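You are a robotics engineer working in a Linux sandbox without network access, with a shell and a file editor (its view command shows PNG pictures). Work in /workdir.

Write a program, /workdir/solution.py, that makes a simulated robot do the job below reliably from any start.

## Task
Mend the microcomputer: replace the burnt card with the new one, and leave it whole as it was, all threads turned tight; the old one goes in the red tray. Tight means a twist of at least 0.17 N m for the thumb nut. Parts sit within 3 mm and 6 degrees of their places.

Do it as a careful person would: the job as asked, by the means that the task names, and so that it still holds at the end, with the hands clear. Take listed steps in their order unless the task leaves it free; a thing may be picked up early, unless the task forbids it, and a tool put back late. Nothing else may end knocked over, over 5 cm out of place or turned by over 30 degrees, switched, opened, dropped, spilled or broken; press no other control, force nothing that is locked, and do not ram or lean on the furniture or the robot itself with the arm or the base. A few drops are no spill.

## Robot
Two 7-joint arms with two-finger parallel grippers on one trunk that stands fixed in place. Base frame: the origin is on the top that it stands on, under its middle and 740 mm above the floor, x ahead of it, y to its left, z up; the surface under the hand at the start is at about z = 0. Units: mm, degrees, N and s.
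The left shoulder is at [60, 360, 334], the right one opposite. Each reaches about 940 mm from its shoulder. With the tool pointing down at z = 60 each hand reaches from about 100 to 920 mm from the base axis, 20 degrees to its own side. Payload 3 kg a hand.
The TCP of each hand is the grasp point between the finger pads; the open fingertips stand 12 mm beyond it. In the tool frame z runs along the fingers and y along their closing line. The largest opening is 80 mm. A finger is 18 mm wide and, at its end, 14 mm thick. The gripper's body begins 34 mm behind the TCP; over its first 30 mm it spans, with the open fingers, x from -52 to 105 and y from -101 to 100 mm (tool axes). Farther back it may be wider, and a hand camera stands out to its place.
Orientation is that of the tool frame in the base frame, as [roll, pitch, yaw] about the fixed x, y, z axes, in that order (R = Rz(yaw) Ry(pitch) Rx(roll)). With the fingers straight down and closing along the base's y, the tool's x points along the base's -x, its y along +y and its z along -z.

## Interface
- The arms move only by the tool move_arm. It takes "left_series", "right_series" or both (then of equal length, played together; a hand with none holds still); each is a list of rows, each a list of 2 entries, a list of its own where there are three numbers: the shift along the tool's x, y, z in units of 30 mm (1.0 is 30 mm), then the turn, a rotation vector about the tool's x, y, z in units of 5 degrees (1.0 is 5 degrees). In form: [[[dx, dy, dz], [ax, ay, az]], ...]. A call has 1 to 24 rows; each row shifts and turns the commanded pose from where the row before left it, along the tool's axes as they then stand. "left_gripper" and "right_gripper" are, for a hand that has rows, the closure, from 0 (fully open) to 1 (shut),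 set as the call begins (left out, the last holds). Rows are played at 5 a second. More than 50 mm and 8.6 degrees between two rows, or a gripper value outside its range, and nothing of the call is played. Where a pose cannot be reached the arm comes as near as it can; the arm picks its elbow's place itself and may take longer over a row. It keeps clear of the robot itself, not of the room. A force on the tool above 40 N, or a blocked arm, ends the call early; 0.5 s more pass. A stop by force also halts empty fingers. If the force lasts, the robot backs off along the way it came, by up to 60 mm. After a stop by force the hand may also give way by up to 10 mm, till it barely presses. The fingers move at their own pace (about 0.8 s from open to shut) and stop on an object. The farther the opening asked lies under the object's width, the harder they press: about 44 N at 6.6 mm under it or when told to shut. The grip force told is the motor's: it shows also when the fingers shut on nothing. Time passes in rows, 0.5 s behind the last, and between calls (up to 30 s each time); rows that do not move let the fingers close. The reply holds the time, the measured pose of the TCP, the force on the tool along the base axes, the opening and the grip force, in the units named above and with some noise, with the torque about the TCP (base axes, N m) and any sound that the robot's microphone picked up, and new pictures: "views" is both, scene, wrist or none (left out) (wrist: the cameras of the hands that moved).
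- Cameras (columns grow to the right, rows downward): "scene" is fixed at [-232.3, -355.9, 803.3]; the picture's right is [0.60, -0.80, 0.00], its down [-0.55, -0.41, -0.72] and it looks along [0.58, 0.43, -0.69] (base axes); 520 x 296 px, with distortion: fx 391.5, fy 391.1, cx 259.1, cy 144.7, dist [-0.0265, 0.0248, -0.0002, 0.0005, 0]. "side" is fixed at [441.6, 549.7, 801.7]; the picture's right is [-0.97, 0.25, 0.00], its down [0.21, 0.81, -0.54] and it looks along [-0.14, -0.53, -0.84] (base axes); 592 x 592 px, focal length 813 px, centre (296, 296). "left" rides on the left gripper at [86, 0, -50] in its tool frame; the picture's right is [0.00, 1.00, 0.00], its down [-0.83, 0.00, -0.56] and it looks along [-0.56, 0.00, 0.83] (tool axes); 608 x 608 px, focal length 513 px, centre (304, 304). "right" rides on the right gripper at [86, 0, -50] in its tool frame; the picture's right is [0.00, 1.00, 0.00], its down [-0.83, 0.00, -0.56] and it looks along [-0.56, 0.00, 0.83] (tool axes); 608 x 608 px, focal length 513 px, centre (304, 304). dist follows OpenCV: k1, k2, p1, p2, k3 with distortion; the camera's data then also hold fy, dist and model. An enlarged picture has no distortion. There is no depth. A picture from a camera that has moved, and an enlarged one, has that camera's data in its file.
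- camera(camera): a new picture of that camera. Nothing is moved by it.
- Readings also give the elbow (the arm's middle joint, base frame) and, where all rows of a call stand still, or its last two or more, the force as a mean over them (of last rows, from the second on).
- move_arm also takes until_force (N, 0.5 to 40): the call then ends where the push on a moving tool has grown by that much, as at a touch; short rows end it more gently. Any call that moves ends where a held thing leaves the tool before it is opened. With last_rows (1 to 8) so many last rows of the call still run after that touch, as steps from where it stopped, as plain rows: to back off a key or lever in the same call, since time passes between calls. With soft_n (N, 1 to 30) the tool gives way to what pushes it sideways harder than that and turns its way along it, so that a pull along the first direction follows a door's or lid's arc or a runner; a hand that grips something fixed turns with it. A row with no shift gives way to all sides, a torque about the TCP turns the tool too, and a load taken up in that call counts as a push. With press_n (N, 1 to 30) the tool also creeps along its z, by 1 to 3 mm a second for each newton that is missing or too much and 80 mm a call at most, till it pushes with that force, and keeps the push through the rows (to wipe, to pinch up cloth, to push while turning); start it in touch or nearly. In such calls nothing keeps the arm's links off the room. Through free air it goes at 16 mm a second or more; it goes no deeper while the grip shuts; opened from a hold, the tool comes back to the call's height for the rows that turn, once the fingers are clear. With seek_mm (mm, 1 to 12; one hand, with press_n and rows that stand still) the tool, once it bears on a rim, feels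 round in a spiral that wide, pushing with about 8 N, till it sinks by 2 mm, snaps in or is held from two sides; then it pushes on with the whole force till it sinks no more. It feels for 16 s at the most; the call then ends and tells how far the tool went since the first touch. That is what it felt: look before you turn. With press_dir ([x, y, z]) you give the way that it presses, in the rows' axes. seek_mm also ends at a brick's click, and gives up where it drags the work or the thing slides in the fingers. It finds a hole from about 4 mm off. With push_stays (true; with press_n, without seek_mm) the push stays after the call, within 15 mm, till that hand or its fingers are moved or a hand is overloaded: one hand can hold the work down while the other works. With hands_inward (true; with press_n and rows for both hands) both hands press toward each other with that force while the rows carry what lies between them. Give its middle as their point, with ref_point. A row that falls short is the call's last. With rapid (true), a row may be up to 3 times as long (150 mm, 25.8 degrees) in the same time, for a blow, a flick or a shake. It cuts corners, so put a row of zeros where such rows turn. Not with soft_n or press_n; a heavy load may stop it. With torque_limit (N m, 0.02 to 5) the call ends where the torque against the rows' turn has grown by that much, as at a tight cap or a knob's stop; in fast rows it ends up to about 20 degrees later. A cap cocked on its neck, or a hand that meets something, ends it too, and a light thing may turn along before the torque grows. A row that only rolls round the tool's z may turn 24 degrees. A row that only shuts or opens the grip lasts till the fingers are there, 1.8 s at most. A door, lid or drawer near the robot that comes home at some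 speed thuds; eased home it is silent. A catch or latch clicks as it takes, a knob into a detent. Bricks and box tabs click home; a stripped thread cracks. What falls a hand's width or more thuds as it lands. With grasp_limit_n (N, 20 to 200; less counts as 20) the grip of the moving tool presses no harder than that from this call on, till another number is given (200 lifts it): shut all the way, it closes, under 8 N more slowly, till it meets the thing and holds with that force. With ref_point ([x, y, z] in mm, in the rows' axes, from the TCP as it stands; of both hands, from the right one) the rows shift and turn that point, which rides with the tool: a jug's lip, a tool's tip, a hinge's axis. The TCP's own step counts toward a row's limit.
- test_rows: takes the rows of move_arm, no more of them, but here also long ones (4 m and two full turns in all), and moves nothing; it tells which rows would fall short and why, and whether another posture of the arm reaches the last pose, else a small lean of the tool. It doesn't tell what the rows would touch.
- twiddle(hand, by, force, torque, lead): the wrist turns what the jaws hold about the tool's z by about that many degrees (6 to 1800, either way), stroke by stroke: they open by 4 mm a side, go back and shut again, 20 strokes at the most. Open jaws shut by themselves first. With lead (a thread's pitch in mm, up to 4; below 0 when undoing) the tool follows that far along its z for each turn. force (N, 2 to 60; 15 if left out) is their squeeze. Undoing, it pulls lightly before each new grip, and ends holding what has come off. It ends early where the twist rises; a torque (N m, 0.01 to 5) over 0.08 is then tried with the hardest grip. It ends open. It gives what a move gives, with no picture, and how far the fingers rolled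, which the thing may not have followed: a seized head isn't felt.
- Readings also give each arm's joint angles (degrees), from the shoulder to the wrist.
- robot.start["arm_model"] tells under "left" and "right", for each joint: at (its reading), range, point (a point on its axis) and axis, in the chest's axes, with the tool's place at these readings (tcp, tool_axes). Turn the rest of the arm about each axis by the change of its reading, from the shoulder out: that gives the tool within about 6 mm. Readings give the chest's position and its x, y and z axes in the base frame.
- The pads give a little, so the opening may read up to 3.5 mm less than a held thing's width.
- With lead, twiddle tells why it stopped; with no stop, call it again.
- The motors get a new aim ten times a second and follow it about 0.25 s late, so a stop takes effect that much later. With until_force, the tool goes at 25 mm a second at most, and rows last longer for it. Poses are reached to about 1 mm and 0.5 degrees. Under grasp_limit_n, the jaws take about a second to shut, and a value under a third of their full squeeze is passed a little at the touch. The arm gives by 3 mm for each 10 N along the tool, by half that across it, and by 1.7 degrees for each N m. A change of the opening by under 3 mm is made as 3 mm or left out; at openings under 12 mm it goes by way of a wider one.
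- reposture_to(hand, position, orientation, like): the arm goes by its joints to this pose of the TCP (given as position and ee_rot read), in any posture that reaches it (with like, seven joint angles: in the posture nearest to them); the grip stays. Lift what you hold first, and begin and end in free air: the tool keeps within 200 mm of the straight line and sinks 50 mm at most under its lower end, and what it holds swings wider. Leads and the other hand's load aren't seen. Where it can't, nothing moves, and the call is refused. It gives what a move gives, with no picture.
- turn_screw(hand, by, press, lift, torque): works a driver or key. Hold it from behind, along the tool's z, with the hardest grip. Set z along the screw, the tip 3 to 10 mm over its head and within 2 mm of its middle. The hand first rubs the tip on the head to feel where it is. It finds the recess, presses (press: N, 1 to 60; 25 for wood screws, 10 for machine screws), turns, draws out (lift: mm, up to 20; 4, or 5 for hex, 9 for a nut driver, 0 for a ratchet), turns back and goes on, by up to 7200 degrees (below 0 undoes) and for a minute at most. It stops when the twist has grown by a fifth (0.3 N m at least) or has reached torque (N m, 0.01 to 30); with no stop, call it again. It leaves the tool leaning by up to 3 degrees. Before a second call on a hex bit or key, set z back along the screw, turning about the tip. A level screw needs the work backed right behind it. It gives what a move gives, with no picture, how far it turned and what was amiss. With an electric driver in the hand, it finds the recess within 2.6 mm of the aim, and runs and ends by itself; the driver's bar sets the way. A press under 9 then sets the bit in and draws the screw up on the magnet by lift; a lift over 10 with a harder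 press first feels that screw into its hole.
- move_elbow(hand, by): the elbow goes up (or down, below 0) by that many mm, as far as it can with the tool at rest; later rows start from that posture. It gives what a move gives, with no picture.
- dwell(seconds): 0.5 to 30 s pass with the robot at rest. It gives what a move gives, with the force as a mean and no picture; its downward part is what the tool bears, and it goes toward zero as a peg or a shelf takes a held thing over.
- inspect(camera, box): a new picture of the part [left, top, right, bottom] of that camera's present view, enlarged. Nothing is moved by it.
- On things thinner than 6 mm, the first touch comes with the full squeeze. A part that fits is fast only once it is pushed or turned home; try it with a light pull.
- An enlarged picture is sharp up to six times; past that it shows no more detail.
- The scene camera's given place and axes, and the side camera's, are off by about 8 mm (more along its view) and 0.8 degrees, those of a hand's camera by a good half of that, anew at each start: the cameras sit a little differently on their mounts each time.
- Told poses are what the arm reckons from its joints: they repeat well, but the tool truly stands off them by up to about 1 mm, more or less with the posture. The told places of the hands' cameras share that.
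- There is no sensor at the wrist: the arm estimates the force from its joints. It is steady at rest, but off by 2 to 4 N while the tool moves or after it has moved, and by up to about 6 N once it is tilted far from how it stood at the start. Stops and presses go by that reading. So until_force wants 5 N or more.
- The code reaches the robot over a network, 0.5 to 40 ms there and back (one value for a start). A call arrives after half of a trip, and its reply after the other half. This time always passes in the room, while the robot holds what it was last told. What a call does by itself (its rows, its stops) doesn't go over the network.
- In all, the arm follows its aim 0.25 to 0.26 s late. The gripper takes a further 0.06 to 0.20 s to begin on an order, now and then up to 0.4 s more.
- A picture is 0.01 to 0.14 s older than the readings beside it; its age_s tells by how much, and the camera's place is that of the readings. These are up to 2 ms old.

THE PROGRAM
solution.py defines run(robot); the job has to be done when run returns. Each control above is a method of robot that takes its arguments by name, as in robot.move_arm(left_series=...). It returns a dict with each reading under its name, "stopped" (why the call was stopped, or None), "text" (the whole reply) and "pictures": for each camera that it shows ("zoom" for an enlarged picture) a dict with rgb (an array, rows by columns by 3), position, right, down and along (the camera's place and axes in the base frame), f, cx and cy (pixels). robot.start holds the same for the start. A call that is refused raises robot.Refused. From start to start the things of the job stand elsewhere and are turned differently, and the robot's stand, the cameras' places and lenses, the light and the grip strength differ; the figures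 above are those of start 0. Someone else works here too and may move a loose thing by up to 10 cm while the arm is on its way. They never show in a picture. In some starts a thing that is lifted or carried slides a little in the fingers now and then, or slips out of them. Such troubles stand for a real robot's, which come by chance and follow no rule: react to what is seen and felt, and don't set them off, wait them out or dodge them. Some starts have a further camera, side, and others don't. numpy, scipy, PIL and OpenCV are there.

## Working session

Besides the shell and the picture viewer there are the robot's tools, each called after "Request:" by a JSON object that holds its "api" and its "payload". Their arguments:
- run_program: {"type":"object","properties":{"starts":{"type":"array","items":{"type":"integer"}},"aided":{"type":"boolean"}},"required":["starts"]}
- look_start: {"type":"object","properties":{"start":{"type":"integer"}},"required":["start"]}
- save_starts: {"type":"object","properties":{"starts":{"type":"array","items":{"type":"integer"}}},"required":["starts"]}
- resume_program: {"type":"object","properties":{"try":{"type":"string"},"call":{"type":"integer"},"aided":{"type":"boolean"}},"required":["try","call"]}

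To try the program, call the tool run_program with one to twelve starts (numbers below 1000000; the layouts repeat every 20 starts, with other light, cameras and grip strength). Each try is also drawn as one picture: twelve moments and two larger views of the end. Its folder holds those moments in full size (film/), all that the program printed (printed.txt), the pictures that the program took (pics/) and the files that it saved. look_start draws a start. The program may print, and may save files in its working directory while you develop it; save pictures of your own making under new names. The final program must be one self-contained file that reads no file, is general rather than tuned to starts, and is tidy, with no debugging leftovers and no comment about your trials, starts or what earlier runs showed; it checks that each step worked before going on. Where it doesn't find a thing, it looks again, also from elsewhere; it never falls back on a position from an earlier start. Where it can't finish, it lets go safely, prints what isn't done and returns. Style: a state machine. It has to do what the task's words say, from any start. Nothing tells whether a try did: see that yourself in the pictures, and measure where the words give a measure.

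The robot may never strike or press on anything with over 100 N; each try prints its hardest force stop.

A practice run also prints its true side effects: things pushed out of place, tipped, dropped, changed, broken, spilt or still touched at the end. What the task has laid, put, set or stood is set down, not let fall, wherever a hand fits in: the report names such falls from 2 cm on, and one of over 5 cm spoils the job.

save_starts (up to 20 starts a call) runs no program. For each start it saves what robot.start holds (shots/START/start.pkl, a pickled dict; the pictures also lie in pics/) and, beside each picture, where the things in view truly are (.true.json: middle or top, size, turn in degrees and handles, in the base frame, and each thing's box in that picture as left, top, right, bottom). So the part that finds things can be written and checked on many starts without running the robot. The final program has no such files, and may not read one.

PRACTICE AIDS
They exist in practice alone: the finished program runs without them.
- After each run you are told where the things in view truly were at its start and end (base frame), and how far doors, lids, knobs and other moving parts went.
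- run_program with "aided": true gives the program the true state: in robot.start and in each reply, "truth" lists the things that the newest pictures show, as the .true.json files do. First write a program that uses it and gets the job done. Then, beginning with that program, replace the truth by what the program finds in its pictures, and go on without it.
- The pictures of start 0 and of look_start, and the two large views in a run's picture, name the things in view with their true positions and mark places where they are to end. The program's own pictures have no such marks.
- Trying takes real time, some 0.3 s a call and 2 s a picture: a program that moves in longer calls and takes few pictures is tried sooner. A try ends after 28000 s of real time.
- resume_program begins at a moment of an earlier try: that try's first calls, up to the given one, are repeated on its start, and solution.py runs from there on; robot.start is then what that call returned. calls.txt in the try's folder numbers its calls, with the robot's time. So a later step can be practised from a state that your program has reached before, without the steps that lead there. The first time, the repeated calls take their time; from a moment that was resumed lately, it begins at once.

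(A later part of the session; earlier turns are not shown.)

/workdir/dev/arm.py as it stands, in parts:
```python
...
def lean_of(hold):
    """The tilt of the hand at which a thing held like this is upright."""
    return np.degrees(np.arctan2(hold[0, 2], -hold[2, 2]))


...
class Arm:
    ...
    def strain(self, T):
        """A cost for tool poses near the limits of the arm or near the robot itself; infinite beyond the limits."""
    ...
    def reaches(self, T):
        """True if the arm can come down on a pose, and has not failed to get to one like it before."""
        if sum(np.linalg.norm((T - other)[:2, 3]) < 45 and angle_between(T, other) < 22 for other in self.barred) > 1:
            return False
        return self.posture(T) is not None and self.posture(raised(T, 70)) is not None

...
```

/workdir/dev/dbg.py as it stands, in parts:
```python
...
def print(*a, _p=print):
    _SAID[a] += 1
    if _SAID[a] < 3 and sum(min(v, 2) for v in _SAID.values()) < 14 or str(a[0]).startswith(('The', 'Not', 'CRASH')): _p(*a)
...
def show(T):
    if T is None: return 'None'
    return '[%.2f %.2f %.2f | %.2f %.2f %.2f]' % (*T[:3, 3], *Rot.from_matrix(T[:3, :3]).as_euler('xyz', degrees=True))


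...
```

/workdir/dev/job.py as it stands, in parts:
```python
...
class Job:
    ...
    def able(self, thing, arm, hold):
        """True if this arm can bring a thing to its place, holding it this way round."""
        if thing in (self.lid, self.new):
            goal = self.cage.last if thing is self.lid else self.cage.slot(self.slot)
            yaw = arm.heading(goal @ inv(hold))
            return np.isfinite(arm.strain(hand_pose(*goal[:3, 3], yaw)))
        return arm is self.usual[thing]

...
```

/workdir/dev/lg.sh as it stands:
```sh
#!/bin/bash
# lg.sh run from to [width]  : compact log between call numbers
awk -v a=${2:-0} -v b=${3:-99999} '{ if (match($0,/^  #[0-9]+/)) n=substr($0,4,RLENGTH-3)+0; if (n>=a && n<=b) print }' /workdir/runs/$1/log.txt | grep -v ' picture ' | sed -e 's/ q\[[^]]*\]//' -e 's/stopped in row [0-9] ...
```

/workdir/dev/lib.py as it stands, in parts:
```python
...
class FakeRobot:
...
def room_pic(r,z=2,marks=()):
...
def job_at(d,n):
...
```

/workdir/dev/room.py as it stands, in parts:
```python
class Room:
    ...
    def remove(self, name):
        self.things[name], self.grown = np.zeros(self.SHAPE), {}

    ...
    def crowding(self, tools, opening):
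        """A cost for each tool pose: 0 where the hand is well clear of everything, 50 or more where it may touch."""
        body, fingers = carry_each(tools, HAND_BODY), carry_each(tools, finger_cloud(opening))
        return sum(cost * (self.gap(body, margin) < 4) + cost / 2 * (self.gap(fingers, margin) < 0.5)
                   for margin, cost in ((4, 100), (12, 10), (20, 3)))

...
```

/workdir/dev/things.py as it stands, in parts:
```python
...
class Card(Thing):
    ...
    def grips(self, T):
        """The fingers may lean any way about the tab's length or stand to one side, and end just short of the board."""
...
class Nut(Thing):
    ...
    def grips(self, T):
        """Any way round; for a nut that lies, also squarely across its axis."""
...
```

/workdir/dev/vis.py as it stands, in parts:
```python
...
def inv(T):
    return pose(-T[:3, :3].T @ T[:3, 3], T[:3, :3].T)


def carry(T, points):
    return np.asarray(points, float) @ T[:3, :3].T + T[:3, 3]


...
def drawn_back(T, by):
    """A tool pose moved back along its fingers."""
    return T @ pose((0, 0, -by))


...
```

View /tmp/m.png

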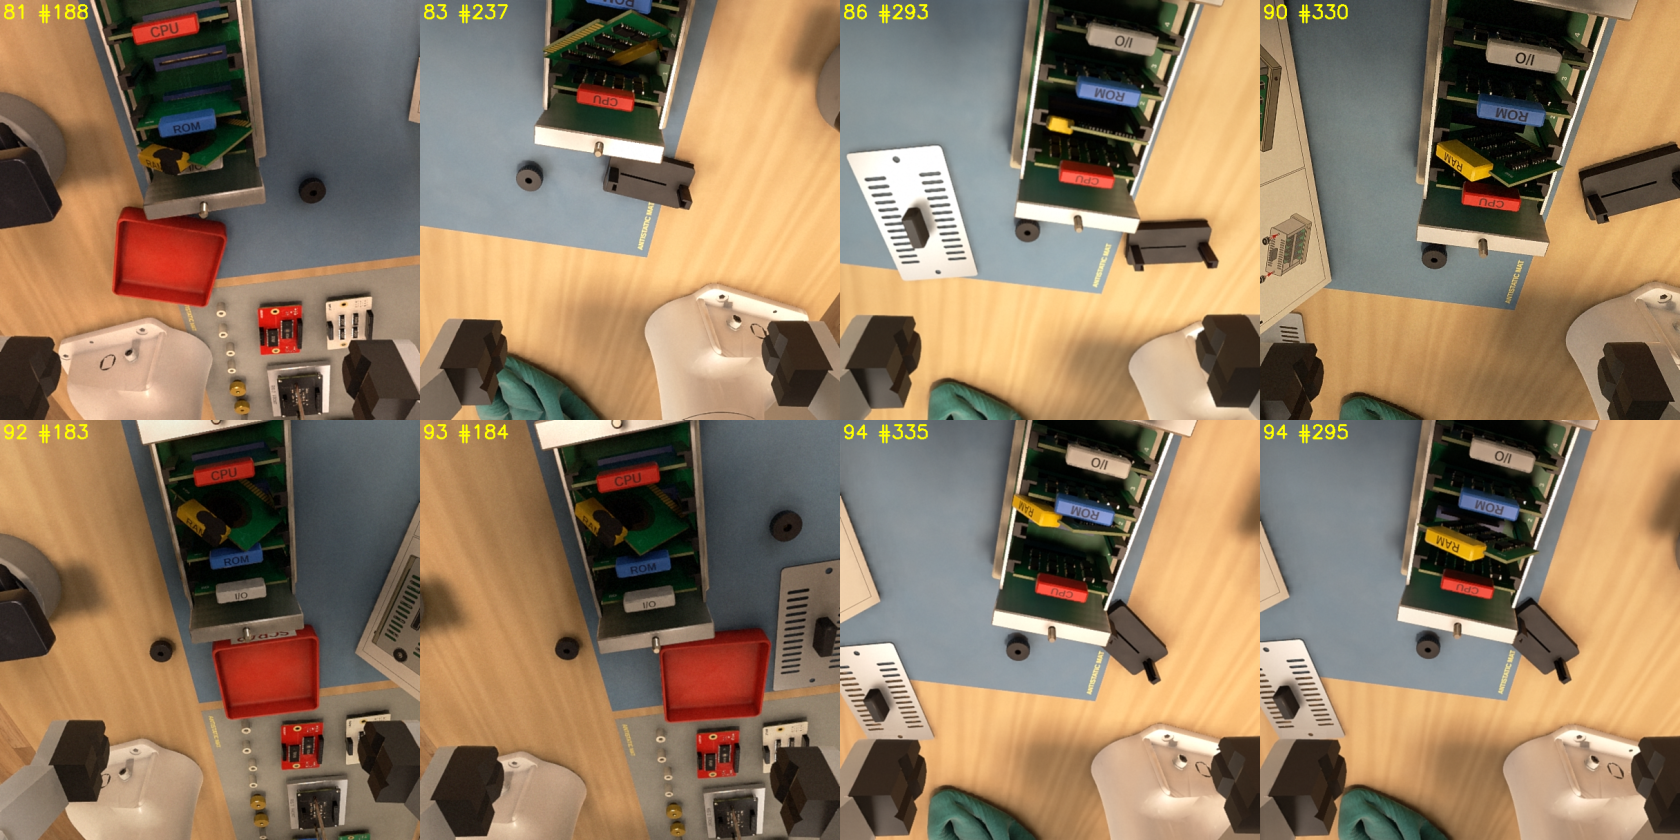

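```bash
cd /workdir/dev; f() { awk -v a=$2 -v b=$3 '{ if (match($0,/^  #[0-9]+/)) n=substr($0,4,RLENGTH-3)+0; if (n>=a && n<=b) print n, $0 }' /workdir/runs/022_start$1/log.txt | grep -E "^[0-9]+ +(grip|drag|spot|hold|TROUBLE|SABO)" | sed -e 's/\.[0-9][0-9]\b//g' -e 's/  */ /g' | cut -c1-150; }; f 84 205 560; echo; f 85 331 640
```

```text
205 SABOTAGE new card [204 22 186 | 0 -0 13] in cage [-75 32 81 | 0 -0 12]
207 TROUBLE put the new card in its slot the new card slipped out of the fingers
221 drag right 59.7 [81 -88 27 | 180 -35 180] [122 -172 27 | -180 -35 -160]
238 grip left 118.1 tight 4 [111 -138 14 | -179 -0 68]
254 hold [2 -0 10 | -90 -0 -89] lean 89.4 share 1
254 spot [116 -156 0 | 0 0 -120]
267 grip right 104.5 tight 4 [115 -155 16 | -179 -24 -120]
282 hold [-7 -0 11 | -114 0 89] lean -65.5 share 0
282 spot [260 260 0 | 0 0 0]
296 grip right 79.7 tight 0 [260 261 18 | 179 5 -0]
306 hold [0 0 14 | -95 -0 -89] lean 84.8 share 1
306 spot [276 244 0 | 0 0 150]
318 grip right 74.4 tight 0 [275 245 18 | -179 5 -30]
328 hold [0 -0 15 | -94 0 -89] lean 85.2 share 0
328 spot [276 244 0 | 0 0 150]
341 grip right 74.2 tight 0 [276 244 18 | -179 5 -29]
351 hold [0 -0 15 | -94 -0 -90] lean 85.5 share 1
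351 spot [292 244 0 | 0 0 150]
364 grip left 67.5 tight 0 [289 246 16 | 179 -40 150]
378 TROUBLE put the new card in its slot the new card slipped out of the fingers
389 grip right 71.2 tight 2 [292 248 14 | 179 0 -27]
398 hold [1 0 10 | -91 -0 -91] lean 88.5 share 1
398 spot [292 244 0 | 0 0 150]
411 grip right 73.0 tight 0 [293 244 17 | -179 5 -29]
421 hold [0 0 15 | -94 0 -90] lean 85.2 share 0
421 spot [292 244 0 | 0 0 150]
434 grip right 73.0 tight 0 [293 243 18 | -179 5 -29]
444 hold [0 -0 14 | -94 0 -90] lean 85.0 share 0
444 spot [292 244 0 | 0 0 150]
457 grip right 73.1 tight 0 [291 245 17 | -179 5 -29]
467 hold [-0 -0 15 | -94 0 -90] lean 85.2 share 0
467 spot [292 244 0 | 0 0 150]
480 grip right 73.0 tight 0 [290 245 17 | -179 5 -28]
490 hold [0 0 14 | -94 -0 -90] lean 85.1 share 0
490 spot [292 244 0 | 0 0 150]
503 grip right 73.0 tight 0 [292 244 17 | -179 5 -30]
513 hold [0 -0 15 | -95 0 -89] lean 84.8 share 0
513 spot [292 244 0 | 0 0 150]
518 TROUBLE put the new card in its slot the new card cannot be got into a good grip
527 grip left 67.4 tight 0 [290 246 16 | 179 -40 150]
542 hold [-10 0 7 | -130 -0 88] lean -49.4 share 0
542 spot [276 292 0 | 0 0 -30]
556 grip right 64.9 tight 0 [280 290 16 | -178 15 -28]

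331 SABOTAGE new card [241 27 189 | 1 0 -4] in cage [11 37 84 | 1 0 -4]
333 TROUBLE put the new card in its slot the new card slipped out of the fingers
334 TROUBLE put the new card in its slot the left hand did not get where it was sent
354 grip left 153.7 tight 60 [415 49 15 | -179 14 174]
354 drag right 20.1 [386 70 21 | 180 0 160] [368 208 21 | 180 0 160]
366 grip left 106.3 tight 14 [401 186 17 | -179 4 174]
380 hold [-2 0 13 | -85 0 88] lean -94.7 share 0
380 spot [500 484 0 | 0 0 -75]
390 grip left 77.2 tight 0 [500 484 14 | 179 -0 106]
399 hold [-1 0 10 | -90 -0 89] lean -89.9 share 0
399 spot [500 484 0 | 0 0 -75]
409 grip left 77.3 tight 0 [499 484 14 | 179 -0 105]
418 hold [-2 0 10 | -89 -0 89] lean -90.6 share 0
418 spot [500 484 0 | 0 0 -75]
428 grip left 65.9 tight 0 [500 484 16 | 179 -45 105]
437 hold [-11 0 7 | -134 0 90] lean -45.5 share 0
437 spot [516 500 0 | 0 0 -60]
448 hold [-10 0 5 | -153 0 89] lean -26.2 share 0
448 spot [516 500 0 | 0 0 -60]
458 hold [-9 0 2 | -176 -0 90] lean -3.1 share 0
461 TROUBLE put the new card in its slot the cage has moved
461 spot [276 292 0 | 0 0 0]
473 grip right 79.7 tight 0 [288 293 17 | -179 -5 -178]
477 TROUBLE put the new card in its slot a place is out of the right arm's reach
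477 grip right 79.7 tight 0 [288 293 17 | -179 -5 -178]
486 hold [-2 0 14 | -95 0 90] lean -84.8 share 0
486 spot [276 292 0 | 0 0 0]
500 grip right 87.6 tight 3 [272 293 18 | -178 -5 179]
510 hold [-1 0 14 | -95 -0 89] lean -85.0 share 0
510 spot [276 292 0 | 0 0 0]
523 grip right 97.2 tight 13 [272 293 18 | -178 -5 -179]
532 hold [-1 0 14 | -94 -0 89] lean -85.4 share 0
532 spot [276 292 0 | 0 0 0]
546 grip right 85.3 tight 3 [274 292 17 | -179 -5 -179]
556 hold [-2 0 14 | -94 -0 89] lean -85.1 share 0
556 spot [276 292 0 | 0 0 0]
570 grip right 87.1 tight 3 [272 293 18 | -178 -5 -179]
580 hold [-2 0 14 | -95 -0 89] lean -84.9 share 0
580 spot [276 292 0 | 0 0 0]
594 grip right 84.8 tight 3 [275 292 17 | 179 -5 -179]
604 hold [-2 0 13 | -94 0 89] lean -85.3 share 0
604 spot [276 292 0 | 0 0 0]
609 TROUBLE put the new card in its slot the new card cannot be got into a good grip
619 grip right 87.1 tight 3 [272 293 18 | -178 -5 -179]
629 hold [-0 0 14 | -95 -0 88] lean -84.8 share 0
629 spot [276 292 0 | 0 0 0]
```

```bash
cd /workdir/dev; ./lg.sh 022_start85 458 463 190 | grep -v "in hand"; ./py <<'EOF'
print(FakeRobot.start['arm_model']['left']['range'])
job=job_at('022_start84',530); c=job.new; c.T=c.last; print(show(c.T))
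job.room.remove(c.name)
for T in c.grips(c.T):
    h=inv(T)@c.T
    if abs(carry(inv(h),(0,0,c.depth))[1])<9 and abs(lean_of(h))<80 and round(lean_of(h))%10==0:
        print('lean %.0f'%lean_of(h),show(T),'crowd',[job.room.crowding(drawn_back(T,b)[None],50)[0] for b in (0,25)],[(a.hand[0],round(float(a.strain(T)),1),job.able(c,a,h),a.reaches(T)) for a in (job.left,job.right)])
im=room_pic(job.room,3,[c.middle]); cv2.imwrite('/tmp/m.png',im)
EOF
```

```text
hold [-9.80 0.44 2.98 | -176.89 -0.08 90.11] lean -3.1 share 0.93
TRUE new card [521.8 491.   51.2] err [ 0.8  1.  -0.8] yaw 29.5/-61.0 tilt 3.1/3
#459 t868.9 L go<rise<travel p[518.1 497.5 103.6] y-60.4 F[1.0, -1.1, 0.4] T-0.18 w35.1 stops so far: 1
#460 t874.2 L travel<insert p[230.1 13.5 193.9] y-89.9 F[0.5, 0.2, 0.0] T0.09 w35.1 stops so far: 1
refit cage [229.83 -9.74 105 | 0 0 -0.18] share 0.99 [0.79]
refit cage [229.83 -9.73 105 | 0 0 -0.18] share 0.99 [0.79]
refit cage [229.83 -9.73 105 | 0 0 -0.18] share 0.99 [0.79]
refit cage [230.12 -9.65 105 | 0 0 0.19] share 0.79 [0.79]
refit cage [229.94 -9.72 105 | 0 0 -0.09] share 0.96 [0.79]
refit cage [241.54 -7.26 105 | 0 0 16.15] share 0.24 [0.78]
refit cage [230.09 74.30 105 | 0 0 179.86] share 0.99 [0.77]
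refit cage [230.11 74.30 105 | 0 0 179.84] share 1 [0.77]
refit cage [230.09 74.30 105 | 0 0 179.86] share 0.99 [0.77]
refit cage [230.09 74.30 105 | 0 0 179.87] share 0.99 [0.77]
refit cage [230.09 74.30 105 | 0 0 179.86] share 0.99 [0.77]
refit cage [224.08 -8.52 105 | 0 0 -8.39] share 0.40 [0.76]
refit cage [232.80 73.79 105 | 0 0 176.06] share 0.47 [0.77]
TRUE cage [230.1  74.3  58. ] err [ 0.1 84.3  0. ] yaw 179.8/-90.0 tilt 0.0/0
TROUBLE put the new card in its slot the cage has moved
STATE put the new card in its slot call 461
spot [276 292 0 | 0 0 0]
#462 t876.5 L go<rise<travel p[230.2 13.9 204.0] y-89.9 F[0.2, 0.2, 0.9] T-0.09 w35.1 stops so far: 1
#463 t880.8 L travel<touch_bench<put_down p[276.7 291.7 83.4] y-0.1 F[-1.2, -1.3, 0.0] T-0.25 w35.1 stops so far: 1
[[-164.0, 164.0], [-99.0, 99.0], [-164.0, 164.0], [6.0, 174.0], [-164.0, 164.0], [-33.0, 179.0], [-209.0, 119.0]]
[291.90 245.56 2.95 | 90.43 -0.79 59.51]
lean 40 [289.66 246.77 15.37 | -178.76 50.42 -29.54] crowd [np.float64(169.5), np.float64(113.0)] [('l', 10.4, np.False_, True), ('r', 0.6, np.True_, True)]
lean 50 [288.58 247.39 15.92 | -178.96 40.42 -29.82] crowd [np.float64(169.5), np.float64(113.0)] [('l', 10.4, np.False_, True), ('r', 0.6, np.True_, True)]
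lean 60 [289.01 247.12 15.97 | -179.08 30.42 -30.03] crowd [np.float64(169.5), np.float64(0.0)] [('l', 10.4, np.False_, True), ('r', 0.6, np.True_, True)]
lean 70 [290.49 246.24 15.52 | -179.16 20.42 -30.20] crowd [np.float64(56.5), np.float64(0.0)] [('l', 10.4, np.False_, True), ('r', 0.6, np.True_, True)]
lean 80 [292.14 245.26 14.60 | -179.20 10.42 -30.35] crowd [np.float64(59.5), np.float64(0.0)] [('l', 17.7, np.False_, True), ('r', 0.6, np.True_, True)]
lean -70 [290.49 246.24 15.52 | 179.16 -20.42 149.80] crowd [np.float64(56.5), np.float64(0.0)] [('l', 0.7, np.True_, True), ('r', 12.3, np.False_, True)]
lean -60 [289.01 247.12 15.97 | 179.08 -30.42 149.97] crowd [np.float64(56.5), np.float64(0.0)] [('l', 0.7, np.True_, True), ('r', 12.4, np.False_, True)]
lean -50 [288.58 247.39 15.92 | 178.96 -40.42 150.18] crowd [np.float64(56.5), np.float64(0.0)] [('l', 0.7, np.True_, True), ('r', 12.4, np.False_, True)]
lean -40 [289.66 246.77 15.37 | 178.76 -50.42 150.46] crowd [np.float64(169.5), np.float64(113.0)] [('l', 0.7, np.True_, True), ('r', 12.3, np.False_, True)]
```

View /tmp/m.png

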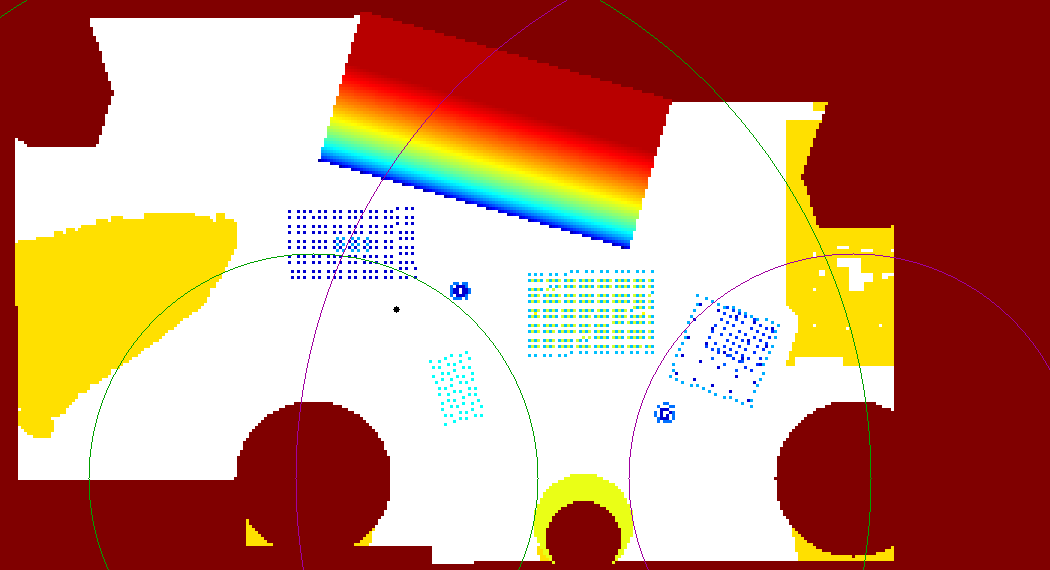

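```bash
cd /workdir/dev; ls; wc -l vis.py lidvis.py arm.py things.py room.py job.py; cat build.py
```

```text
_t.py
arm.py
base.py
build.py
build.sh
dbg.py
e1.py
e10.py
e2.py
e3.py
e4.py
e5.py
e6.py
e7.py
e8.py
e9.py
ed.py
h_cards.py
h_drop.py
h_short.py
h_t1.py
job.py
kin.py
lg.sh
lib.py
lidvis.py
lq.sh
mont.py
old
parts
pe.py
pio.py
pm.py
py
room.py
sm.py
t1.py
t2.py
t3.py
t4.py
t5.py
t6.py
t7.py
t8.py
things.py
tools.py
vis.py
vis_old.py
  346 vis.py
   71 lidvis.py
  258 arm.py
  372 things.py
  112 room.py
  780 job.py
 1939 total
import sys,re,pickle,base64,py_compile
a=sys.argv[1:]
parts=open('/workdir/dev/parts').read().split()
src=''.join(open('/workdir/dev/'+f).read() for f in parts)
if a[:1]==['final']:
    src=''.join(l for l in src.splitlines(True) if not l.rstrip().endswith('#dev'))
else:
    src+=open('/workdir/dev/dbg.py').read()
    for x in a:
        if x.endswith('.py'): src+='\n\n'+open(x).read()
        if x.endswith('.bin'):
            st=pickle.load(open('/workdir/shots/0/start.pkl','rb')); st.pop('pictures',None)
            src+="\nBLOB = %r\n"%base64.b64encode(pickle.dumps((open(x,'rb').read(),st))).decode()
open('/workdir/solution.py','w').write(src)
compile(src,'solution.py','exec'); print(len(src.splitlines()),'lines')
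```

```bash
cd /workdir/dev; cat things.py
```

```text
def blobs(view, colour, size):
    """The middles of the picture's best patches of a colour and about this size (mm)."""
    span, image = view.span(size), view.colours[colour] * view.clear
    level = cv2.GaussianBlur(cv2.blur(image, (span, span)) - cv2.blur(image, (3 * span, 3 * span)), (0, 0), span / 8)
    found = []
    while len(found) < 40 and level.max() > 0.12:
        row, column = np.unravel_index(level.argmax(), level.shape)
        found.append((column, row))
        cv2.circle(level, (int(column), int(row)), span, 0, -1)
    return np.array(found, float).reshape(-1, 2)


class Patch:
    """Points of a thing that have a colour. Given a normal, they show only from that side."""

    def __init__(self, colour, points, normal=None, grazing=0.15):
        self.colour, self.points, self.normal, self.grazing = colour, np.array(points, float), normal, grazing

    def shown(self, view, poses):
        """Where the points are at each pose, and how well they face the camera."""
        spots = carry_each(poses, self.points)
        if self.normal is None:
            return spots, 1.0
        sight = view.eye - spots[:, 0]
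        facing = np.sum(sight * (poses[:, :3, :3] @ self.normal), 1) / np.linalg.norm(sight, axis=1)
        return spots, ramp(facing, self.grazing, self.grazing + 0.25)[:, None]


class Halo(Patch):
    """A ring about a point of a thing that always faces the camera."""

    def __init__(self, colour, middle, radius):
        super().__init__(colour, [middle])
        self.ring = arc((0, 0, 0), radius, count=20).points

    def shown(self, view, poses):
        return carry_each(poses, self.points) + self.ring @ view.T[:3, :3].T, 1.0


def painted(views, poses, paint):
    """How well the pictures' colours agree with a list of patches at each of several poses, from 0 to 1."""
    total, weight = 0.3 * np.log(0.3), 0.3
    for view in views:
        for patch in paint:
            spots, facing = patch.shown(view, poses)
            uv = view.project(spots)
            seen = view.sees(uv) * facing
            agreement = np.sum(view.sample(view.colours[patch.colour], uv) * seen, 1) / (seen.sum(1) + 1e-6)
            total, weight = total + seen.mean(1) * np.log(agreement + 0.02), weight + seen.mean(1)
    return np.exp(total / weight)


def orientations(leans, yaws, rolls=(0,)):
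    return np.array([turn('z', yaw) @ turn('x', lean) @ turn('y', roll) for lean in leans for yaw in yaws for roll in rolls])


class Thing:
    """A part of the job. `T` is its pose, or None while it is lost; `last` is the pose it was last known in.

    For finding it, a kind of thing gives its `paint` and `solids`, the `centre` and `size` of its first patch,
    the `heights` at which that may be, and the `turns` it may lie in. For holding it, it gives the `handle` point
    and how far beyond the TCP that should be (`depth`); the fingers close along its x axis. It comes free within
    `lift` mm and `pull` N, lies on the bench at the tilts `rests`, and is fitted with the hand's tilt within `leans`.
    It can be drawn along the bench by pressing on one of its `pads`.
    """
    slack, axes, halo, level, leans, contrast = (3, 3, 2, 3, 3, 3), [1, 2], [], 3, (-15, 20), 1.0

    def __init__(self, name):
        self.name, self.T, self.last, self.twin = name, None, None, None

    def lose(self, last=None):
        self.T, self.last = None, self.last if last is None else last

    @property
    def middle(self):
        return carry(self.last, self.centre)

    @property
    def bottom(self):
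        return carry(self.last, self.cloud)[:, 2].min()

    def guesses(self, views, near=None, heights=None):
        """Rough poses with their scores, best first: a few at each patch of its colour."""
        colour, found = self.paint[0].colour, []
        seeds = blobs(views[0], colour, self.size)
        if near is not None:
            seeds = seeds[np.linalg.norm(views[0].on_plane(seeds, near[2]) - near, axis=1) < 75][:4]
        core = [Patch(colour, self.centre + self.size * block(*[(-0.3, 0.3)] * 3, 0.3))] + self.halo
        turns = np.array([pose(-R @ self.centre, R) for R in self.turns])
        for uv in seeds[:8]:
            middles = np.array([pose(views[0].on_plane(uv, z) + shift) for z in heights or self.heights
                                for shift in self.size * block((-0.2, 0.2), (-0.2, 0.2), (0, 0), 0.1)])
            middles = middles[np.argsort(-painted(views, middles @ pose(-self.centre), core))[:30]]
            likely = turns[np.argsort(-self.likeness(views, middles[0] @ turns))[:200]]
            poses = (middles[:, None] @ likely).reshape(-1, 4, 4)
            scores = self.likeness(views, poses)
            for _ in range(1 if near is None else 3):
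                best = poses[scores.argmax()]
                found.append(self.polish(views, best))
                scores[np.sum(poses[:, :3, self.axes] * best[:3, self.axes], 1).min(1) > 0.9] = 0
        return sorted(found, key=first, reverse=True)

    def candidates(self, views, near=None):
        """Rough poses from two pictures, best first."""
        guesses = [guess for pair in (views, views[::-1]) if pair for guess in self.guesses(pair, near)]
        return sorted(((score, T) for score, T in guesses if score > 0.35 and not self.is_twin(T)), key=first, reverse=True)

    def identify(self, views, near):
        """How sure it is, from about 1 on, that the thing lies near a point, and its pose there."""
        def judged(score, T, reaches):
            merit, T = self.refit(views, T, reaches)
            return (merit + score / 2 + 0.04 * self.kept_turn(T)) * (not self.is_twin(T)), T, score

        fits = sorted((judged(*guess, (18, 10, 6, 3, 2)) for guess in self.candidates(views, near)[:10]), key=first)
        jolts = nudge(np.random.default_rng(0).normal(size=(8, 6)) * self.slack * (0.4, 0.4, 0.4, 1.5, 1.5, 1.5))
        fits += [judged(score, T @ jolt, (8, 5, 3, 2)) for _, T, score in fits[-4:] for jolt in jolts]
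        return max(fits, key=first, default=(0, None))[:2]

    def likeness(self, views, poses):
        """How well the colours agree with each pose; a pose below the bench counts for little."""
        return painted(views, poses, self.paint) * ramp((poses[:, 2, :3] @ self.cloud.T).min(1) + poses[:, 2, 3], -16, -5)

    def polish(self, views, T):
        """The score and the pose near T that the colours bear out best."""
        trials = np.random.default_rng(0).normal(size=(150, 6)) * self.slack * (1, 1, 1, 3, 3, 3)
        about = pose(self.centre)
        for scale in (1.0, 0.7, 0.5, 0.3):
            scores = self.likeness(views, T @ about @ nudge(scale * trials) @ inv(about))
            T = T @ about @ nudge(scale * trials[np.argsort(-scores)[:8]].mean(0)) @ inv(about)
        return self.likeness(views, T[None])[0], T

    def model_at(self, T):
        return Model(self.solids)

    def refit(self, views, T, reaches=(12, 6, 3, 2)):
        """A better pose near T, and how well edges and colours bear it out, from 0 to 1."""
        T, share = fit(views, self.model_at(T), T, self.slack, reaches)
        len(views) > 1 or note('    refit', self.name, show(T), 'share %.2f' % share, self.paint and painted(views, T[None], self.paint).round(2))  #dev
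        return share / self.contrast * min(1, painted(views, T[None], self.paint)[0] / 0.6 if self.paint else 1), T

    def measure(self, view):
        return self.refit([view], self.T)

    def is_twin(self, T):
        """True if a pose is that of the other thing of its kind."""
        if self.twin is None or self.twin.last is None:
            return False
        return np.linalg.norm(carry(T - self.twin.last, [self.handle, self.cloud.mean(0)]), axis=1).min() < 0.6 * self.width

    def kept_turn(self, T):
        """1 if a pose is turned like the last one, down to -1 for the opposite."""
        return np.sum(T[:3, self.axes] * self.last[:3, self.axes], 0).min()

    def fit_in_hand(self, view, tool, hold):
        """Seeks it round its supposed place between the fingers. Returns the share of edges found and the hold."""
        about = pose(carry(hold, self.handle))
        slides = np.insert(block((-6, 6), (-6, 9), (-48, 48), 3), [1, 2, 3], 0, axis=1)
        slides = slides[np.argsort(np.linalg.norm(slides * (1, 1, 1, 1, 0.5, 1), axis=1))]
        starts = tool @ about @ nudge(slides) @ inv(about) @ hold
        best = (0.0, starts[0])
        for T in self.likely_starts(view, starts):
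            T, share = fit([view], self.model_in_hand, T, (1, 3, 3, 5, 1.5, 1.5), (12, 6, 3, 2))
            note('    in hand', show(inv(tool) @ T), 'share %.2f' % share)  #dev
            best = max(best, (share, T), key=first)
            if best[0] > self.sure:
                break
        return best[0], inv(tool) @ best[1]

    def likely_starts(self, view, starts):
        return starts[:24]

    def laid_flat(self, T):
        return T

    def grip(self, T, R):
        """The tool pose with the orientation R that takes it at the pose T, the fingertips clear of what it lies on."""
        tool = pose(carry(T, self.handle), R) @ pose((0, 0, -self.depth))
        tips = carry(tool, finger_cloud(self.opening))[:, 2].min()
        return raised(tool, max(0, carry(T, self.cloud)[:, 2].min() + 1.2 - tips))

    def squared(self, hold):
        """A hold as the closed fingers make it: centred, and with its x axis on their line."""
        if abs(hold[1, 2]) > 0.6:
            return hold
        x, z = np.array([0, np.copysign(1, hold[1, 0]), 0]), hold[:3, 2] * (1, 0, 1)
        z = z / np.linalg.norm(z)
        return pose(carry(hold, self.handle) * (1, 0, 1), np.column_stack([x, np.cross(z, x), z])) @ pose(-self.handle)


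class Tray(Thing):
    FLOOR = 4.0
    rim = np.vstack([block((x, x), (-57, 57), (26, 26)) for x in (-57, 57)]
                    + [block((-57, 57), (y, y), (26, 26)) for y in (-57, 57)])
    cloud = np.vstack([rim, block((-50, 50), (-50, 50), (0, 0), 25)])
    solids = [box((-57.5, 57.5), (-57.5, 57.5), (0, 26), 2)]
    paint = [Patch('red', block((-53, 53), (-53, 53), (24, 24), 13)), Patch('not red', rim * (1.13, 1.13, 1))]
    centre, size, heights, turns = np.array([0, 0, 24]), 90, [24], orientations([0], range(-45, 45, 5))
    slack, contrast = (4, 4, 0, 0, 0, 3), 0.65


class Card(Thing):
    """Its frame lies in the middle of the tab's top, with the chips toward -y. It is held by the tab's ends."""
    cloud = np.vstack([block((-35, 35), (0, 0), (-70, -12)), block((-18, 18), (-4.5, 4.5), (-16, 0), 18)])
    solids = [box((-18, 18), (-4.5, 4.5), (-16, 0), 1), box((-35, 35), (-0.8, 0.8), (-62, -12)),
              box((-17.5, 27.5), (-0.8, 0.8), (-70, -61))]
    chips = np.array([(x, 0, z) for x in (-21, -7, 7, 21) for z in (-30, -35, -49)], float)
    board = np.vstack([block((x, x), (0, 0), (-57, -15), 7) for x in (-32, 32)] + [chips])
    paint = [Patch('yellow', block((-16, 16), (-2.5, 2.5), (-14, -2), 5)), Patch('board', board),
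             Patch('not green', chips - (0, 3, 0), (0, -1, 0)), Patch('green', chips, (0, 1, 0))]
    centre, size, heights = np.array([0, 0, -8]), 14, range(4, 150, 3)
    turns = np.vstack([orientations((0, 15, -15, 88, -88), range(0, 360, 10)),
                       orientations((0, 15, -15), range(0, 360, 15), (-70, -45, -30, -15, 15, 30, 45, 70)),
                       orientations((30, -30, 50, -50, 70, -70), range(0, 360, 20), range(-90, 91, 30))])
    handle, depth, width, opening, squeeze, lift, pull = np.array([0, 0, -8]), 10.4, 35.5, 50, 60, 45, 9
    rests, model_in_hand, sure = (90, -90), Model(solids), 0.84
    pads = np.array([(0, 0, -8), (0, 0, -35), (-18, 0, -35), (18, 0, -35), (0, 0, -52)])

    def model_at(self, T):
        """Standing, it is in its stand or in the cage, and only its top shows."""
        return self.top if tilt_of(T) < 25 else Model(self.solids)

    def top(self, eye):
        edges = Model(self.solids)(eye)
        return edges.where(edges.points[:, 2] > -27)

    def kept_turn(self, T):
        """A card that fell and still stands will hardly have turned its back."""
        kept = super().kept_turn(T)
        return 5 * kept if kept < 0 and max(tilt_of(T), tilt_of(self.last)) < 30 else kept

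    def fit_in_hand(self, view, tool, hold):
        """In the hand, it shows plainly which side has the chips."""
        holds = np.array([hold, hold @ pose(R=turn('z', 180))])
        supposed, turned = painted([view], tool @ holds, self.paint)
        return super().fit_in_hand(view, tool, holds[int(turned > max(1.8 * supposed, 0.6))])

    def laid_flat(self, T):
        """The pose it would have if it fell over where it leans."""
        down = np.copysign(1, T[2, 1]) * UP
        x = np.cross(down, T[:3, 2])
        x /= np.linalg.norm(x) + 1e-9
        middle = carry(T, (0, 0, -35)) * (1, 1, 0) + 4 * UP
        return pose(middle, np.column_stack([x, down, np.cross(x, down)])) @ pose((0, 0, 35))

    def likely_starts(self, view, starts):
        return [starts[0], *starts[np.argsort(-painted([view], starts, self.paint))[:8]], *starts[1:12]]

    def grips(self, T):
        """The fingers may lean any way about the tab's length or stand to one side, and end just short of the board."""
        found = []
        for side, yaw, lean in product((0, 3.5, -3.5, 7, -7), (90, -90), range(-120, 121, 5)):
            tool = self.grip(T @ pose((0, side, 0)), (T @ hand_pose(0, 0, 0, yaw, lean))[:3, :3])
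            finger = carry(inv(T) @ tool, block((-9, 9), (0, 0), (-8, FINGERTIP), 1))
            level = finger[np.abs(finger[:, 1]) < 2, 2]
            if len(level) > 20 and tilt_of(tool) > 123 and side * T[2, 1] > -2:
                found.append(pose(T[:3, 2] * (-10.9 - level.min())) @ tool)
        return found


class BurntCard(Card):
    paint = [Patch('yellow', block((-16, -8), (-2.5, 2.5), (-14, -2), 4)), Patch('board', Card.board),
             Patch('not green', Card.chips - (0, 3, 0), (0, -1, 0))]
    centre, size, leans = np.array([-12, 0, -8]), 11, (-180, 180)


class Nut(Thing):
    """Its frame lies in the middle of its top. `side` tells its stud; `height` is how far above its seat it is on it."""
    LENGTH = 17.0
    cloud = np.vstack([arc((0, 0, z), radius, count=16).points for radius, z in ((12, 0), (12, -10), (6.5, -LENGTH))])
    solids = [round_body(((11.7, 0), (12.6, -0.9), (12.6, -9.4), (11.7, -10.3))), round_body(((6.5, -9.5), (6.5, -LENGTH)))]
    hole = arc((0, 0, 0), 3.5, count=20, hole=True)
    halo = [Halo('not dark', (0, 0, -5), 19)]
    paint = [Patch('dark', np.vstack([arc((0, 0, z), 10.5, count=12).points for z in (-1.5, -8.5)])), *halo,
             Patch('dark', arc((0, 0, 0), 5, count=6).points, (0, 0, 1)),
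             Patch('yellow', arc((0, 0, -15.5), 4, count=8).points, (0, 0, -1), -0.3)]
    centre, size, heights = np.array([0, 0, -5]), 18, range(5, 141, 3)
    turns = np.vstack([orientations((0, 180), [0]), orientations((25, 49, 70, 90, 120, 150), range(0, 360, 15))])
    slack, axes, level = (3, 3, 2, 4, 4, 0), [2], 12
    handle, depth, width, opening, squeeze, lift, pull = centre, 6.0, 23.5, 36, 30, 10, 6
    rests, model_in_hand, sure, pads = (0,), Model(solids, [hole]), 0.88, centre[None]

    def __init__(self, name, side):
        super().__init__(name)
        self.side, self.height = side, 0.0

    def lose(self, last=None):
        super().lose(last)
        self.height = None

    def likeness(self, views, poses):
        """Its colours tell little of its tilt; in doubt, it is upright."""
        return super().likeness(views, poses) * (0.95 + 0.05 * ramp(poses[:, 2, 2], 0.9, 1))

    def model_at(self, T):
        return Model(self.solids if tilt_of(T) > 25 else self.solids[:1], [self.hole])

    def grips(self, T):
        """Any way round; for a nut that lies, also squarely across its axis."""
        yaws, tilts = list(range(0, 360, 15)), [0, -25, 25, 40, 50]
        if 10 < tilt_of(T) < 170:
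            yaws += [np.degrees(np.arctan2(T[1, 2], T[0, 2])) + half for half in (0, 180)]
            tilts += [min(tilt_of(T), 50)]
        return [self.grip(T, hand_pose(0, 0, 0, yaw, tilt)[:3, :3]) for yaw in yaws for tilt in tilts]


class Lid(Thing):
    """Its frame lies in the middle of its top face, y through the holes. It is held across its handle."""
    cloud = np.vstack([block((-45, 45), (-82, 82), (-2, -2)), block((-7, 7), (-20, 20), (23, 23))])
    solids = [box((-45, 45), (-82, 82), (-2, 0))]
    paint, centre, heights = None, np.zeros(3), (2, 12, LID_TOP, LID_TOP + 9)
    handle, depth, width, opening, squeeze, lift, pull = np.array([0, 0, 10]), 5.0, 13.5, 34, 40, 16, 9
    rests, model_in_hand, sure = (0,), staticmethod(lid_model), 0.93
    pads = np.array([(0, 0, 20), (-28, 0, 0), (28, 0, 0), (0, -48, 0), (0, 48, 0)])

    def guesses(self, views, near=None, heights=None):
        """Of the two turns that look alike, the one nearer to its last turn counts."""
        middle, half = (views[0].on_plane(views[0].centre, 50), 200) if near is None else (near, 70)
        yaws = np.arange(-90, 90, 3) + (0 if self.last is None else yaw_of(self.last))
        return spot_lid(views[0], middle, half, self.heights if heights is None else heights, yaws)

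    def measure(self, view):
        """The vent slots repeat, so the whole pattern is sought too."""
        starts = [self.T] + [T for _, T in self.guesses([view], self.T[:3, 3], [self.T[2, 3]])]
        return max((self.refit([view], T) for T in starts), key=first)

    def model_at(self, T):
        return lid_model

    def grips(self, T):
        return [self.grip(T, (T @ hand_pose(0, 0, 0, yaw))[:3, :3]) for yaw in (90, -90)]


class Cage(Lid):
    """It has the frame of its closed lid. While it is open, it is seen by the tops of the cards in it."""
    SLOTS, TAB_TOP = (42, 14, -14, -42), -4.4
    cloud = np.vstack([block((-54, 54), (-82, 82), (-LID_TOP, -LID_TOP)), block((-54, 54), (-82, 82), (-75, -75)),
                       block((-44, 44), (-78, 78), (-3, -3)), [(0, STUD_Y, 12), (0, -STUD_Y, 12)]])
    tabs = [Patch('red', block((-16, 16), (40, 44), (-18, -6), 5)), Patch('blue', block((-16, 16), (-16, -12), (-18, -6), 5))]
    centre, size, turns, slack = np.array([0, 42, -12]), 14, orientations([0], range(0, 360, 4)), (3, 3, 0, 0, 0, 2)
    closed, filled = True, SLOTS

    @property
    def paint(self):
        return None if self.closed else self.tabs

    @property
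    def pillars(self):
        """Its floor, end walls, studs, rails, guides and cards."""
        found = [(0, 0, 54, 82, -85)]
        for s in (-1, 1):
            found += [(0, s * STUD_Y, 43, 7, -3), (0, s * STUD_Y, 3, 3, 12), (s * 40, 0, 2, 65, -35)]
            found += [(s * 36.5, y, 3.5, 5, -25) for y in self.SLOTS]
        return found + [(0, y, *size) for y in self.filled for size in ((18, 4.5, self.TAB_TOP), (35, 1, self.TAB_TOP - 12))]

    def slot(self, y):
        """The pose of a card that is home in a slot."""
        return self.T @ pose((0, y, self.TAB_TOP))

    def model_at(self, T):
        return lid_model if self.closed else self.card_tops

    def card_tops(self, eye):
        tops = [Solid(solid.corners + (0, y, self.TAB_TOP)) for y in self.filled for solid in Card.solids[:2]]
        edges = Model(tops, screens=[box((-43, 43), (y - 7, y + 7), (-80, -3)) for y in (-STUD_Y, STUD_Y)])(eye)
        return edges.where(edges.points[:, 2] > -24)

    def guesses(self, views, near=None, heights=None):
        if self.closed:
            return Lid.guesses(self, views, near, [LID_TOP])
        return Thing.guesses(self, views, near, [LID_TOP + self.centre[2]])
```

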